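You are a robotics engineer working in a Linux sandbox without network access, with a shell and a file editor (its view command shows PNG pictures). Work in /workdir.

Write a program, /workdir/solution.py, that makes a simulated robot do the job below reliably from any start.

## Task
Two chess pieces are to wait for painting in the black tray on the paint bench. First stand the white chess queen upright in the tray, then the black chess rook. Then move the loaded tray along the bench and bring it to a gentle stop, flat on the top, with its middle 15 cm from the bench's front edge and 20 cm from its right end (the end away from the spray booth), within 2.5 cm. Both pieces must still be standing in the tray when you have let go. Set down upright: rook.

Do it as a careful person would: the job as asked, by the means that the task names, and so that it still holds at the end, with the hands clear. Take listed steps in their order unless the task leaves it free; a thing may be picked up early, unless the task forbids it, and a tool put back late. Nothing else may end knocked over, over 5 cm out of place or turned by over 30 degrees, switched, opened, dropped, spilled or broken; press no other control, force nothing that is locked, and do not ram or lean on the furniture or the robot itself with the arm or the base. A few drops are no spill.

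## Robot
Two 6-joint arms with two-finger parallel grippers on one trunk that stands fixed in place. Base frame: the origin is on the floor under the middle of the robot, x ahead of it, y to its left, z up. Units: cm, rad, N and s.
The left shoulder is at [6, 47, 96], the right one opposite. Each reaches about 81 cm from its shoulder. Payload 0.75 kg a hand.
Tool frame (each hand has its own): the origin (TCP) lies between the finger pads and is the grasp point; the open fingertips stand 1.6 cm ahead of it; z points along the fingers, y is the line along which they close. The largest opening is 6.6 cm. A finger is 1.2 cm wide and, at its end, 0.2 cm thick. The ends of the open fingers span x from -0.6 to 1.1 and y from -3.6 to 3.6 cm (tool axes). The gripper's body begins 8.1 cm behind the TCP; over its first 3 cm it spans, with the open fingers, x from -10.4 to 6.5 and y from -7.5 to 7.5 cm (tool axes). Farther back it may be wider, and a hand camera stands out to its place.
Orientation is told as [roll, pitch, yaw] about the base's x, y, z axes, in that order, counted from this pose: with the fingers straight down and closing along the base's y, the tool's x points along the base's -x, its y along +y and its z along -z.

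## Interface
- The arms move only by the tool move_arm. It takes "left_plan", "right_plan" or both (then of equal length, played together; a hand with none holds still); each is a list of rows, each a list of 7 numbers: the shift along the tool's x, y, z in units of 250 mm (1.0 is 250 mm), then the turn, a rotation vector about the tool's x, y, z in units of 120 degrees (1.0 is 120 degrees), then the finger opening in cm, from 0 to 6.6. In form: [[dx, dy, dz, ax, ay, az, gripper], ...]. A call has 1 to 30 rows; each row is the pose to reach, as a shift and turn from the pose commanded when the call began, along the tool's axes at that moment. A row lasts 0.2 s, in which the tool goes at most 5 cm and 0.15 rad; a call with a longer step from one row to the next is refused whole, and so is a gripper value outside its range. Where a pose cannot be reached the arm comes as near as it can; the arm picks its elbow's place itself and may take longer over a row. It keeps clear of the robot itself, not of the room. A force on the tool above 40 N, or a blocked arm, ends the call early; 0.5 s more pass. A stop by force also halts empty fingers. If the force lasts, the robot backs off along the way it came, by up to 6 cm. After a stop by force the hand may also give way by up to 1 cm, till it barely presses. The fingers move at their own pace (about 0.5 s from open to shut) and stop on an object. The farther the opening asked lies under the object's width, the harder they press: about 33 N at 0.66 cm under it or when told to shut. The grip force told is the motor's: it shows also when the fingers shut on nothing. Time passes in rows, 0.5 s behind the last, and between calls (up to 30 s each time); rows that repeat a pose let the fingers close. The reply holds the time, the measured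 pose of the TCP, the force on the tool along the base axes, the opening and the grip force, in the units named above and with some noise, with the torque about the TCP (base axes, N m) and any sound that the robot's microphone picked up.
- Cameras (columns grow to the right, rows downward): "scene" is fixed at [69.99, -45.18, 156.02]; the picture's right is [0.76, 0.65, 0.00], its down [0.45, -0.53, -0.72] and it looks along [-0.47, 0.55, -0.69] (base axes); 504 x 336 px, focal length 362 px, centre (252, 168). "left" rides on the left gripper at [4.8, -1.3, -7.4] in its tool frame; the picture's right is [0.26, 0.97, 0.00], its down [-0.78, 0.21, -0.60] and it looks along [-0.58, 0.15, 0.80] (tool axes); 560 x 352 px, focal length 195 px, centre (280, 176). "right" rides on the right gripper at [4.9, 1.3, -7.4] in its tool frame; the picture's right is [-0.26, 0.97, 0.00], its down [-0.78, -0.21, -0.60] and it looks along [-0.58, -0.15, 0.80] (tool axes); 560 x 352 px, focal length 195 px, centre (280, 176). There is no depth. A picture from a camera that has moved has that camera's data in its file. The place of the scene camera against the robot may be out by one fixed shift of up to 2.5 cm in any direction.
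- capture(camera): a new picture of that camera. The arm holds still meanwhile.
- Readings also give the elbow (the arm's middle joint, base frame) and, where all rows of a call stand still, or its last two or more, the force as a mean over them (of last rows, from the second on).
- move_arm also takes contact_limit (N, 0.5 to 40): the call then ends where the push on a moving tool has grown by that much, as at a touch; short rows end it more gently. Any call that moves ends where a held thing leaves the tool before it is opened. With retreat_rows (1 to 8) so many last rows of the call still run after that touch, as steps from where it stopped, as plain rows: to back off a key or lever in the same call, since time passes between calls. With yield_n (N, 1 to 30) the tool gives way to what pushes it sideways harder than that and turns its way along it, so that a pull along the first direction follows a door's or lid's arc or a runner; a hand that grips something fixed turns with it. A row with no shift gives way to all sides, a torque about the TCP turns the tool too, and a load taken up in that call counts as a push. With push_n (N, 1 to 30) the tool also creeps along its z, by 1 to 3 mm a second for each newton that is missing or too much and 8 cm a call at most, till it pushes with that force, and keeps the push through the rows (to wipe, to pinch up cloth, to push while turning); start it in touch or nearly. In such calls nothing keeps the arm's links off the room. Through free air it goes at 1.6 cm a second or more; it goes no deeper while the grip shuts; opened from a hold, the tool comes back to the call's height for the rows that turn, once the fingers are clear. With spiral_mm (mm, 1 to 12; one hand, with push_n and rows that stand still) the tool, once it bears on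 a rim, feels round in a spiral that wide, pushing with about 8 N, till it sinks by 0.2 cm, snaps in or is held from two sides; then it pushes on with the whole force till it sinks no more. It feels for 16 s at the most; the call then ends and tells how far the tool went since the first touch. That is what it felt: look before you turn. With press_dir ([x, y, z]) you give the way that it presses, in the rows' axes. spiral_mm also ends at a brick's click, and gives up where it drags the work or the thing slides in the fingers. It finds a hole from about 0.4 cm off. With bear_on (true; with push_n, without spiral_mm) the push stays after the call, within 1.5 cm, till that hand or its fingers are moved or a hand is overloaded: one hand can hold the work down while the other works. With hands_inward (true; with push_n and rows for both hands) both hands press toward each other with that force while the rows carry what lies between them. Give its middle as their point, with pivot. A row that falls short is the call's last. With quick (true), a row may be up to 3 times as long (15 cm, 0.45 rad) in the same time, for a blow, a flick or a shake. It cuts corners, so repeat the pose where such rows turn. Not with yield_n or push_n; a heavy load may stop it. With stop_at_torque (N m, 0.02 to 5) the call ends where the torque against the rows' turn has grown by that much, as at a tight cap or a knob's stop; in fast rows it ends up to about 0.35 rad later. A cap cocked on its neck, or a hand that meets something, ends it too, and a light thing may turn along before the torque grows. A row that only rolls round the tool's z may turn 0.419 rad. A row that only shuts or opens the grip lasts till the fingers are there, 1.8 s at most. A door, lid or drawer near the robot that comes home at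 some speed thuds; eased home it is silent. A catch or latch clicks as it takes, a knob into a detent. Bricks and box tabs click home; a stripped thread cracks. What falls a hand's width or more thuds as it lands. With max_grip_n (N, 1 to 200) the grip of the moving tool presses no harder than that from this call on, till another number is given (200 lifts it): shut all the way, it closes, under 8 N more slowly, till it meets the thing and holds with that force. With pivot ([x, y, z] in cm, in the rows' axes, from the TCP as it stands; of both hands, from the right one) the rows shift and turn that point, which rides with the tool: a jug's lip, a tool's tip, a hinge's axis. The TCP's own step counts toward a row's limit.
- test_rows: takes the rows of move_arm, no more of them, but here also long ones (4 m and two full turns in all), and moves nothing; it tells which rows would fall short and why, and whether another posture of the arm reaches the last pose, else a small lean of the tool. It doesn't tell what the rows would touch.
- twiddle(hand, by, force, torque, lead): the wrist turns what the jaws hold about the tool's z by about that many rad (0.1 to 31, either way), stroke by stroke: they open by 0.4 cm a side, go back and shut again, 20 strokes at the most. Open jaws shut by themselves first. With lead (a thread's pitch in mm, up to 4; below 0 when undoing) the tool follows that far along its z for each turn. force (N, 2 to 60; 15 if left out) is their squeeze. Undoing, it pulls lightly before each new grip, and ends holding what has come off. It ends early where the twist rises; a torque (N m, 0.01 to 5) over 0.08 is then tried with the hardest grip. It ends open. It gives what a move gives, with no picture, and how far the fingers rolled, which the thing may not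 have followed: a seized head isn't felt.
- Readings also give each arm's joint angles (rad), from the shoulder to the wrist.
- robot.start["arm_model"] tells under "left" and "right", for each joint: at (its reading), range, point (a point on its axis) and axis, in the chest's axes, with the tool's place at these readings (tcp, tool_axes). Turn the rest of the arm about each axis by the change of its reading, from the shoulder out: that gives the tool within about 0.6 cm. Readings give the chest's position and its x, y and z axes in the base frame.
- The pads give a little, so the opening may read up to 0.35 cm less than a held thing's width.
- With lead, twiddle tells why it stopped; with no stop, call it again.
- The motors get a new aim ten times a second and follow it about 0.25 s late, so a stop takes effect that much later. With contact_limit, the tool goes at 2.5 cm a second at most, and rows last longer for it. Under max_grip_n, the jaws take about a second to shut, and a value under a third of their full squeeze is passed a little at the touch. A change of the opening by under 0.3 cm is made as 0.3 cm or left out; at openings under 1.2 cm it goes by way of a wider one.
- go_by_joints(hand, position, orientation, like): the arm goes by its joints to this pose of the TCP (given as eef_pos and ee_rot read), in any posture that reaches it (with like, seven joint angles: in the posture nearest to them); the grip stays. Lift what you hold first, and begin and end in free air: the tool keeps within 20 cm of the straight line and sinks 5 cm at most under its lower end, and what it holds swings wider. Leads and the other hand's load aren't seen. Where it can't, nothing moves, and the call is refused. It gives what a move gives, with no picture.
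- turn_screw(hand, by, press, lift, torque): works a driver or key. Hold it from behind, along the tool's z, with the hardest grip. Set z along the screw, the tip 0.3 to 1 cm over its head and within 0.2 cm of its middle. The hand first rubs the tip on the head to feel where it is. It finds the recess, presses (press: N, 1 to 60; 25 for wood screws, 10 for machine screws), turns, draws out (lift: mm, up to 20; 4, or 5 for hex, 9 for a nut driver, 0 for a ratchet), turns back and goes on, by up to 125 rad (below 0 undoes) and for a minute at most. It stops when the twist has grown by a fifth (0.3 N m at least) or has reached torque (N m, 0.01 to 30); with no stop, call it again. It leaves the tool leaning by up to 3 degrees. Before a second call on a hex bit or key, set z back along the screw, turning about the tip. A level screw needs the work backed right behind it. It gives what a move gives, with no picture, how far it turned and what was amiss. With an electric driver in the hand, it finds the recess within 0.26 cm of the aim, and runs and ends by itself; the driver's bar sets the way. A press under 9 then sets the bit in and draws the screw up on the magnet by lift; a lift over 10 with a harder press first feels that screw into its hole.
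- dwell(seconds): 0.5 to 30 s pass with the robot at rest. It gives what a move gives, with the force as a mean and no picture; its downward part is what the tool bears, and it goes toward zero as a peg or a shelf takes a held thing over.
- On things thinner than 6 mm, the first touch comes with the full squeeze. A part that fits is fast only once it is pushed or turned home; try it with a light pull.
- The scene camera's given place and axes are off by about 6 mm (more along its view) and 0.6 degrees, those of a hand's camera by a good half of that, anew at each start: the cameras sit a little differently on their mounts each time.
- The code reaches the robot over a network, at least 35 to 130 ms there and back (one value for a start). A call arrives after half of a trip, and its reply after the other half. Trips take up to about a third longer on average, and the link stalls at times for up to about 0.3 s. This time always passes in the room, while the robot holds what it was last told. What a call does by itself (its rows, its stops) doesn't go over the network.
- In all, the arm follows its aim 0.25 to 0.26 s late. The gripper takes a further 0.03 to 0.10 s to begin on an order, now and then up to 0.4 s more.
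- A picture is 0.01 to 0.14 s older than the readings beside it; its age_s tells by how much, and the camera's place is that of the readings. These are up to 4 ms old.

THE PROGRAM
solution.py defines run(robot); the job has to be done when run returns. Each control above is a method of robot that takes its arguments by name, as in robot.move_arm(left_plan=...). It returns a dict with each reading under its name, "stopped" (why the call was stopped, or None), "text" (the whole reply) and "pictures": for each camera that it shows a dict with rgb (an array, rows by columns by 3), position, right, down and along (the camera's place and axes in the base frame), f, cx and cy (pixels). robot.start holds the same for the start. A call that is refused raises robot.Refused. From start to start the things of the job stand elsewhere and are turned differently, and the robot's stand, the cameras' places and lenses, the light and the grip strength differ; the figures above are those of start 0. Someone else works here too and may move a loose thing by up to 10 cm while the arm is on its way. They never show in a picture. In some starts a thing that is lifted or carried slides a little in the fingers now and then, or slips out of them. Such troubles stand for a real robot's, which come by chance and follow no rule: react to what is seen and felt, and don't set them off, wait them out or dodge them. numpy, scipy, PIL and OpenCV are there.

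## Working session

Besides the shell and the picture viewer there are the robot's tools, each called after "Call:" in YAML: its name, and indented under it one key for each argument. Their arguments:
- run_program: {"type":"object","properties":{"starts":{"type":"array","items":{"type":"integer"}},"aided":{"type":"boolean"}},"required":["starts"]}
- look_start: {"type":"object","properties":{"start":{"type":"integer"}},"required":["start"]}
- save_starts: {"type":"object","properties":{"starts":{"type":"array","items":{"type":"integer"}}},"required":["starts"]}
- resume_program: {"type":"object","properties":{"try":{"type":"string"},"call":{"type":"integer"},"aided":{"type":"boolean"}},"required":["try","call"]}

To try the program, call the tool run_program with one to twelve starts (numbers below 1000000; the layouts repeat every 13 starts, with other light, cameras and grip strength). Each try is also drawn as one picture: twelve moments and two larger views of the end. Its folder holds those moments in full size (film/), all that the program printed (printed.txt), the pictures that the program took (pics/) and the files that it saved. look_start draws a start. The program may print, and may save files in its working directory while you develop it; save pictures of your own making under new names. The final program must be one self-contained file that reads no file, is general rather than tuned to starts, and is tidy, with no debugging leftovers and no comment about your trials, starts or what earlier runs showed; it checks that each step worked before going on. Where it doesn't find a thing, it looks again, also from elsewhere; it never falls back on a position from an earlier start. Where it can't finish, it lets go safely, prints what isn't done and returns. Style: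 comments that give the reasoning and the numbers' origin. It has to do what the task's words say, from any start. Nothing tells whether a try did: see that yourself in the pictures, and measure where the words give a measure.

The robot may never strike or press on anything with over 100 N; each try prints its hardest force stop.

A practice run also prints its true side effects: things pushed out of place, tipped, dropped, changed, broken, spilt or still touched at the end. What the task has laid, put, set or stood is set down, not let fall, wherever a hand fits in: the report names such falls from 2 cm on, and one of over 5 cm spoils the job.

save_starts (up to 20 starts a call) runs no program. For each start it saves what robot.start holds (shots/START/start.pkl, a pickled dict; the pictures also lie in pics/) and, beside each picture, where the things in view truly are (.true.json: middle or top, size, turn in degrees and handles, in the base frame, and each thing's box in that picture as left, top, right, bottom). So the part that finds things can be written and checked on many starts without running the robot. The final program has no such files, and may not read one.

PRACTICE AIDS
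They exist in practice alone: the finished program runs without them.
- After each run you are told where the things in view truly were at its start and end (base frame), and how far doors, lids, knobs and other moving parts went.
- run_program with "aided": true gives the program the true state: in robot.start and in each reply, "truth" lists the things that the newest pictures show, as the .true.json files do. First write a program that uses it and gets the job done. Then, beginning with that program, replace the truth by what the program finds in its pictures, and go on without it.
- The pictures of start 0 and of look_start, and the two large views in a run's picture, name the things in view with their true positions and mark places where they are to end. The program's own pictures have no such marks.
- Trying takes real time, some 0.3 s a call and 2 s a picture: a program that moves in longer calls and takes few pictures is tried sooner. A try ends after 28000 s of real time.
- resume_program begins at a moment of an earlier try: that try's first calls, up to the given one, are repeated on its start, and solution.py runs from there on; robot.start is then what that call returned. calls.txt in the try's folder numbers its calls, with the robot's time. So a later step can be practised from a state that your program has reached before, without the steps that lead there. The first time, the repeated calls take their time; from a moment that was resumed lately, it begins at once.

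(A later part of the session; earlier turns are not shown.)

Call:
run_program:
  starts: [1,2,3,4,5,6,7,8,9,11,12,13]
  aided: true

```text
start 1: the program ran to its end; ended at 180 s after 97 calls; force stops 0; side effects: none; picture: runs/010_start1/film.png
truly, at the start (base frame, cm): printed queen middle [53.9, 1.7, 92.9], turned 86.0 degrees; vat top [48.9, 18.6, 90.4], turned 90.0 degrees; printed rook middle [49.7, -12.8, 92.3], turned 139.0 degrees; resin vat middle [48.9, 18.6, 91.5], turned 90.0 degrees; paint bench front top top [43.5, 12.5, 90.0], turned -90.0 degrees; printed mount middle [55.0, -19.5, 91.0], turned 90.0 degrees; sponge middle [62.0, -10.0, 91.6]; paint bench second drawer middle [50.0, 7.3, 76.8], slid to 0.0 (shut 0.0, open 36.0)
truly, at the end (base frame, cm): printed queen middle [44.1, -7.6, 93.3], turned 106.0 degrees; vat top [43.9, -5.0, 90.4], turned 96.0 degrees; printed rook middle [43.4, -2.3, 92.7], turned 161.0 degrees; resin vat middle [43.9, -5.0, 91.5], turned 96.0 degrees; paint bench front top top [43.5, 12.5, 90.0], turned -90.0 degrees; printed mount middle [55.0, -19.5, 91.0], turned 90.0 degrees
truly, parts that move: paint bench second drawer slides from 0 (shut) to 360 (open) mm: 0 at the start, 0 to 0 on the way, 0 at the end; spray cleaner trigger turns from 0 (shut) to 20 (open) degrees: -0 at the start, -0 to -0 on the way, -0 at the end

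start 2: the program ran to its end; ended at 218 s after 116 calls; force stops 0; side effects: none; picture: runs/010_start2/film.png
truly, at the start (base frame, cm): printed queen middle [33.5, -6.6, 92.9], turned -172.0 degrees; vat top [34.5, 23.3, 90.4], turned 90.0 degrees; printed rook middle [36.8, -13.1, 92.3], turned -138.0 degrees; resin vat middle [34.5, 23.3, 91.5], turned 90.0 degrees; paint bench front top top [38.5, 7.5, 90.0], turned -90.0 degrees; printed mount middle [48.3, -24.5, 91.0], turned 90.0 degrees; sponge middle [57.0, -15.0, 91.6]; paint bench second drawer middle [45.0, 2.3, 76.8], slid to 0.0 (shut 0.0, open 36.0)
truly, at the end (base frame, cm): printed queen middle [37.4, -12.2, 93.3], turned -162.0 degrees; vat top [38.3, -9.6, 90.4], turned 91.0 degrees; printed rook middle [40.3, -4.9, 92.7], turned -138.0 degrees; resin vat middle [38.3, -9.6, 91.5], turned 91.0 degrees; paint bench front top top [38.5, 7.5, 90.0], turned -90.0 degrees; printed mount middle [48.3, -24.5, 91.0], turned 90.0 degrees; sponge middle [57.0, -15.0, 91.6]
truly, parts that move: paint bench second drawer slides from 0 (shut) to 360 (open) mm: 0 at the start, 0 to 0 on the way, 0 at the end; spray cleaner trigger turns from 0 (shut) to 20 (open) degrees: -0 at the start, -0 to -0 on the way, -0 at the end; paint bench first drawer slides from 0 (shut) to 360 (open) mm: 0 at the start, 0 to 0 on the way, 0 at the end
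[68] TROUBLE the tray is not where it was

start 3: the program ran to its end; ended at 140 s after 77 calls; force stops 0; side effects: none; picture: runs/010_start3/film.png
truly, at the start (base frame, cm): printed queen middle [41.1, -1.9, 92.9], turned -42.0 degrees; vat top [48.2, 10.3, 90.4], turned 90.0 degrees; printed rook middle [41.6, -8.3, 92.3], turned -168.0 degrees; resin vat middle [48.2, 10.3, 91.5], turned 90.0 degrees; paint bench front top top [43.5, 12.5, 90.0], turned -90.0 degrees; printed mount middle [55.0, -19.5, 91.0], turned 90.0 degrees; sponge middle [62.0, -10.0, 91.6]; paint bench second drawer middle [50.0, 7.3, 76.8], slid to 0.0 (shut 0.0, open 36.0)
truly, at the end (base frame, cm): printed queen middle [42.7, -7.8, 93.3], turned -30.0 degrees; vat top [43.0, -5.1, 90.4], turned 86.0 degrees; printed rook middle [43.3, -2.3, 92.7], turned -172.0 degrees; resin vat middle [43.0, -5.1, 91.5], turned 86.0 degrees; paint bench front top top [43.5, 12.5, 90.0], turned -90.0 degrees; printed mount middle [55.0, -19.5, 91.0], turned 90.0 degrees
truly, parts that move: paint bench second drawer slides from 0 (shut) to 360 (open) mm: 0 at the start, 0 to 0 on the way, 0 at the end; spray cleaner trigger turns from 0 (shut) to 20 (open) degrees: -0 at the start, -0 to -0 on the way, -0 at the end

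start 4: the program ran to its end; ended at 325 s after 173 calls; force stops 0; side effects: none; picture: runs/010_start4/film.png
truly, at the start (base frame, cm): printed queen middle [50.4, -11.2, 92.9], turned 128.0 degrees; vat top [49.6, 12.4, 90.4], turned 90.0 degrees; printed rook middle [63.0, -6.3, 92.3], turned 163.0 degrees; resin vat middle [49.6, 12.4, 91.5], turned 90.0 degrees; paint bench front top top [48.5, 7.5, 90.0], turned -90.0 degrees; printed mount middle [60.2, -24.5, 91.0], turned 90.0 degrees; sponge middle [67.0, -15.0, 91.6]
truly, at the end (base frame, cm): printed queen middle [49.4, 9.8, 93.3], turned 142.0 degrees; vat top [49.6, 12.4, 90.4], turned 90.0 degrees; printed rook middle [49.7, 15.1, 92.7], turned 172.0 degrees; resin vat middle [49.6, 12.4, 91.5], turned 90.0 degrees; paint bench front top top [48.5, 7.5, 90.0], turned -90.0 degrees; printed mount middle [60.2, -24.5, 91.0], turned 90.0 degrees
truly, parts that move: paint bench second drawer slides from 0 (shut) to 360 (open) mm: 0 at the start, 0 to 0 on the way, 0 at the end; spray booth power switch turns from -11 (shut) to 11 (open) degrees: -11 at the start, -11 to -11 on the way, -11 at the end; spray cleaner trigger turns from 0 (shut) to 20 (open) degrees: -0 at the start, -0 to -0 on the way, -0 at the end
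[102] TROUBLE the tray is not where it was
[139] TROUBLE the tray is not where it was

start 5: the program ran to its end; ended at 145 s after 78 calls; force stops 0; side effects: none; picture: runs/010_start5/film.png
truly, at the start (base frame, cm): printed queen middle [48.4, 9.4, 92.9], turned -46.0 degrees; vat top [38.4, 18.6, 90.4], turned 90.0 degrees; printed rook middle [41.8, 1.8, 92.3], turned 151.0 degrees; resin vat middle [38.4, 18.6, 91.5], turned 90.0 degrees; paint bench front top top [38.5, 17.5, 90.0], turned -90.0 degrees; printed mount middle [52.4, -14.5, 91.0], turned 90.0 degrees; sponge middle [57.0, -5.0, 91.6]; paint bench second drawer middle [45.0, 12.3, 76.8], slid to 0.0 (shut 0.0, open 36.0)
truly, at the end (base frame, cm): printed queen middle [38.7, -2.8, 93.3], turned -44.0 degrees; vat top [38.8, 0.1, 90.4], turned 93.0 degrees; printed rook middle [38.7, 2.6, 92.7], turned 138.0 degrees; resin vat middle [38.8, 0.1, 91.5], turned 93.0 degrees; paint bench front top top [38.5, 17.5, 90.0], turned -90.0 degrees; printed mount middle [52.4, -14.5, 91.0], turned 90.0 degrees
truly, parts that move: paint bench second drawer slides from 0 (shut) to 360 (open) mm: 0 at the start, 0 to 0 on the way, 0 at the end; spray cleaner trigger turns from 0 (shut) to 20 (open) degrees: -0 at the start, -0 to -0 on the way, -0 at the end

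start 6: the program ran to its end; ended at 153 s after 79 calls; force stops 0; side effects: none; picture: runs/010_start6/film.png
truly, at the start (base frame, cm): printed queen middle [46.5, 1.0, 92.9], turned -115.0 degrees; vat top [35.9, 32.6, 90.4], turned 90.0 degrees; printed rook middle [41.6, 0.7, 92.3], turned 82.0 degrees; resin vat middle [35.9, 32.6, 91.5], turned 90.0 degrees; paint bench front top top [38.5, 17.5, 90.0], turned -90.0 degrees; printed mount middle [50.5, -14.5, 91.0], turned 90.0 degrees; sponge middle [57.0, -5.0, 91.6]; paint bench second drawer middle [45.0, 12.3, 76.8], slid to 0.0 (shut 0.0, open 36.0)
truly, at the end (base frame, cm): printed queen middle [38.1, -2.3, 93.3], turned -130.0 degrees; vat top [38.4, 0.2, 90.4], turned 92.0 degrees; printed rook middle [38.2, 3.3, 92.7], turned 94.0 degrees; resin vat middle [38.4, 0.2, 91.5], turned 92.0 degrees; paint bench front top top [38.5, 17.5, 90.0], turned -90.0 degrees; printed mount middle [50.5, -14.5, 91.0], turned 90.0 degrees
truly, parts that move: paint bench second drawer slides from 0 (shut) to 360 (open) mm: 0 at the start, 0 to 0 on the way, 0 at the end; spray cleaner trigger turns from 0 (shut) to 20 (open) degrees: -0 at the start, -0 to -0 on the way, -0 at the end

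start 7: the program ran to its end; ended at 180 s after 97 calls; force stops 0; side effects: none; picture: runs/010_start7/film.png
truly, at the start (base frame, cm): printed queen middle [51.1, 6.6, 92.9], turned 75.0 degrees; vat top [39.9, 34.1, 90.4], turned 90.0 degrees; printed rook middle [43.7, -16.0, 92.3], turned 48.0 degrees; resin vat middle [39.9, 34.1, 91.5], turned 90.0 degrees; paint bench front top top [38.5, 17.5, 90.0], turned -90.0 degrees; printed mount middle [50.3, -14.5, 91.0], turned 90.0 degrees; sponge middle [57.0, -5.0, 91.6]; paint bench second drawer middle [45.0, 12.3, 76.8], slid to 0.0 (shut 0.0, open 36.0)
truly, at the end (base frame, cm): printed queen middle [38.3, -2.3, 93.3], turned 92.0 degrees; vat top [38.1, 0.3, 90.4], turned 94.0 degrees; printed rook middle [38.1, 3.6, 92.7], turned 81.0 degrees; resin vat middle [38.1, 0.3, 91.5], turned 94.0 degrees; paint bench front top top [38.5, 17.5, 90.0], turned -90.0 degrees; printed mount middle [50.3, -14.5, 91.0], turned 90.0 degrees
truly, parts that move: paint bench second drawer slides from 0 (shut) to 360 (open) mm: 0 at the start, 0 to 0 on the way, 0 at the end; spray cleaner trigger turns from 0 (shut) to 20 (open) degrees: -0 at the start, -0 to -0 on the way, -0 at the end

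start 8: the program ran to its end; ended at 206 s after 112 calls; force stops 0; side effects: none; picture: runs/010_start8/film.png
truly, at the start (base frame, cm): printed queen middle [37.2, -3.0, 92.9], turned 117.0 degrees; vat top [55.4, 13.9, 90.4], turned 90.0 degrees; printed rook middle [35.9, 1.8, 92.3], turned 132.0 degrees; resin vat middle [55.4, 13.9, 91.5], turned 90.0 degrees; paint bench front top top [48.5, 12.5, 90.0], turned -90.0 degrees; printed mount middle [48.7, -19.5, 91.0], turned 90.0 degrees; paint bench second drawer middle [55.0, 7.3, 76.8], slid to 0.0 (shut 0.0, open 36.0)
truly, at the end (base frame, cm): printed queen middle [48.6, -7.7, 93.3], turned 167.0 degrees; vat top [48.5, -5.0, 90.4], turned 94.0 degrees; printed rook middle [48.5, -2.3, 92.7], turned 123.0 degrees; resin vat middle [48.5, -5.0, 91.5], turned 94.0 degrees; paint bench front top top [48.5, 12.5, 90.0], turned -90.0 degrees; printed mount middle [48.7, -19.5, 91.0], turned 90.0 degrees
truly, parts that move: paint bench second drawer slides from 0 (shut) to 360 (open) mm: 0 at the start, 0 to 0 on the way, 0 at the end; spray cleaner trigger turns from 0 (shut) to 20 (open) degrees: -0 at the start, -0 to -0 on the way, -0 at the end
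[45] TROUBLE the rook is not where it was

start 9: the program ran to its end; ended at 150 s after 76 calls; force stops 0; side effects: none; picture: runs/010_start9/film.png
truly, at the start (base frame, cm): printed queen middle [42.6, -2.3, 92.9], turned -33.0 degrees; vat top [35.2, 17.2, 90.4], turned 90.0 degrees; printed rook middle [36.5, -6.7, 92.3], turned -69.0 degrees; resin vat middle [35.2, 17.2, 91.5], turned 90.0 degrees; paint bench front top top [38.5, 12.5, 90.0], turned -90.0 degrees; printed mount middle [48.3, -19.5, 91.0], turned 90.0 degrees; sponge middle [57.0, -10.0, 91.6]
truly, at the end (base frame, cm): printed queen middle [37.7, -8.1, 93.3], turned -19.0 degrees; vat top [38.0, -5.4, 90.4], turned 90.0 degrees; printed rook middle [38.1, -2.9, 92.7], turned -69.0 degrees; resin vat middle [38.0, -5.4, 91.5], turned 90.0 degrees; paint bench front top top [38.5, 12.5, 90.0], turned -90.0 degrees; printed mount middle [48.3, -19.5, 91.0], turned 90.0 degrees
truly, parts that move: paint bench second drawer slides from 0 (shut) to 360 (open) mm: 0 at the start, 0 to 0 on the way, 0 at the end; spray cleaner trigger turns from 0 (shut) to 20 (open) degrees: -0 at the start, -0 to -0 on the way, -0 at the end

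start 11: the program ran to its end; ended at 145 s after 77 calls; force stops 0; side effects: none; picture: runs/010_start11/film.png
truly, at the start (base frame, cm): printed queen middle [40.1, -2.9, 92.9], turned -21.0 degrees; vat top [57.1, 13.7, 90.4], turned 90.0 degrees; printed rook middle [45.7, -5.7, 92.3], turned 76.0 degrees; resin vat middle [57.1, 13.7, 91.5], turned 90.0 degrees; paint bench front top top [43.5, 12.5, 90.0], turned -90.0 degrees; printed mount middle [56.1, -19.5, 91.0], turned 90.0 degrees; sponge middle [62.0, -10.0, 91.6]; paint bench second drawer middle [50.0, 7.3, 76.8], slid to 0.0 (shut 0.0, open 36.0)
truly, at the end (base frame, cm): printed queen middle [45.1, -7.7, 93.3], turned 18.0 degrees; vat top [43.8, -4.9, 90.4], turned 92.0 degrees; printed rook middle [44.4, -2.0, 92.7], turned 99.0 degrees; resin vat middle [43.8, -4.9, 91.5], turned 92.0 degrees; paint bench front top top [43.5, 12.5, 90.0], turned -90.0 degrees; printed mount middle [56.1, -19.5, 91.0], turned 90.0 degrees
truly, parts that move: paint bench second drawer slides from 0 (shut) to 360 (open) mm: 0 at the start, 0 to 0 on the way, 0 at the end

start 12: the program ran to its end; ended at 190 s after 99 calls; force stops 0; side effects: none; picture: runs/010_start12/film.png
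truly, at the start (base frame, cm): printed queen middle [57.7, 13.5, 92.9], turned 116.0 degrees; vat top [41.2, 20.6, 90.4], turned 90.0 degrees; printed rook middle [46.5, -15.7, 92.3], turned 3.0 degrees; resin vat middle [41.2, 20.6, 91.5], turned 90.0 degrees; paint bench front top top [43.5, 17.5, 90.0], turned -90.0 degrees; printed mount middle [56.1, -14.5, 91.0], turned 90.0 degrees; paint bench second drawer middle [50.0, 12.3, 76.8], slid to 0.0 (shut 0.0, open 36.0); sponge middle [62.0, -5.0, 91.6]
truly, at the end (base frame, cm): printed queen middle [41.5, -2.8, 93.3], turned 92.0 degrees; vat top [42.8, -0.4, 90.4], turned 86.0 degrees; printed rook middle [42.6, 2.7, 92.7], turned 14.0 degrees; resin vat middle [42.8, -0.4, 91.5], turned 86.0 degrees; paint bench front top top [43.5, 17.5, 90.0], turned -90.0 degrees; printed mount middle [56.1, -14.5, 91.0], turned 90.0 degrees
truly, parts that move: paint bench second drawer slides from 0 (shut) to 360 (open) mm: 0 at the start, 0 to 0 on the way, 0 at the end; spray cleaner trigger turns from 0 (shut) to 20 (open) degrees: -0 at the start, -0 to -0 on the way, -0 at the end

start 13: the program ran to its end; ended at 138 s after 74 calls; force stops 0; side effects: none; picture: runs/010_start13/film.png
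truly, at the start (base frame, cm): printed queen middle [25.6, 10.1, 92.9], turned -157.0 degrees; vat top [45.9, 12.9, 90.4], turned 90.0 degrees; printed rook middle [42.1, -10.7, 92.3], turned 168.0 degrees; resin vat middle [45.9, 12.9, 91.5], turned 90.0 degrees; paint bench front top top [38.5, 12.5, 90.0], turned -90.0 degrees; printed mount middle [40.5, -19.5, 91.0], turned 90.0 degrees; sponge middle [57.0, -10.0, 91.6]; paint bench second drawer middle [45.0, 7.3, 76.8], slid to 0.0 (shut 0.0, open 36.0)
truly, at the end (base frame, cm): printed queen middle [39.1, -7.7, 93.3], turned -149.0 degrees; vat top [38.8, -5.1, 90.4], turned 91.0 degrees; printed rook middle [39.0, -2.4, 92.7], turned -176.0 degrees; resin vat middle [38.8, -5.1, 91.5], turned 91.0 degrees; paint bench front top top [38.5, 12.5, 90.0], turned -90.0 degrees; printed mount middle [40.5, -19.5, 91.0], turned 90.0 degrees
truly, parts that move: paint bench second drawer slides from 0 (shut) to 360 (open) mm: 0 at the start, 0 to 0 on the way, 0 at the end; spray cleaner trigger turns from 0 (shut) to 20 (open) degrees: -0 at the start, -0 to -0 on the way, -0 at the end
```

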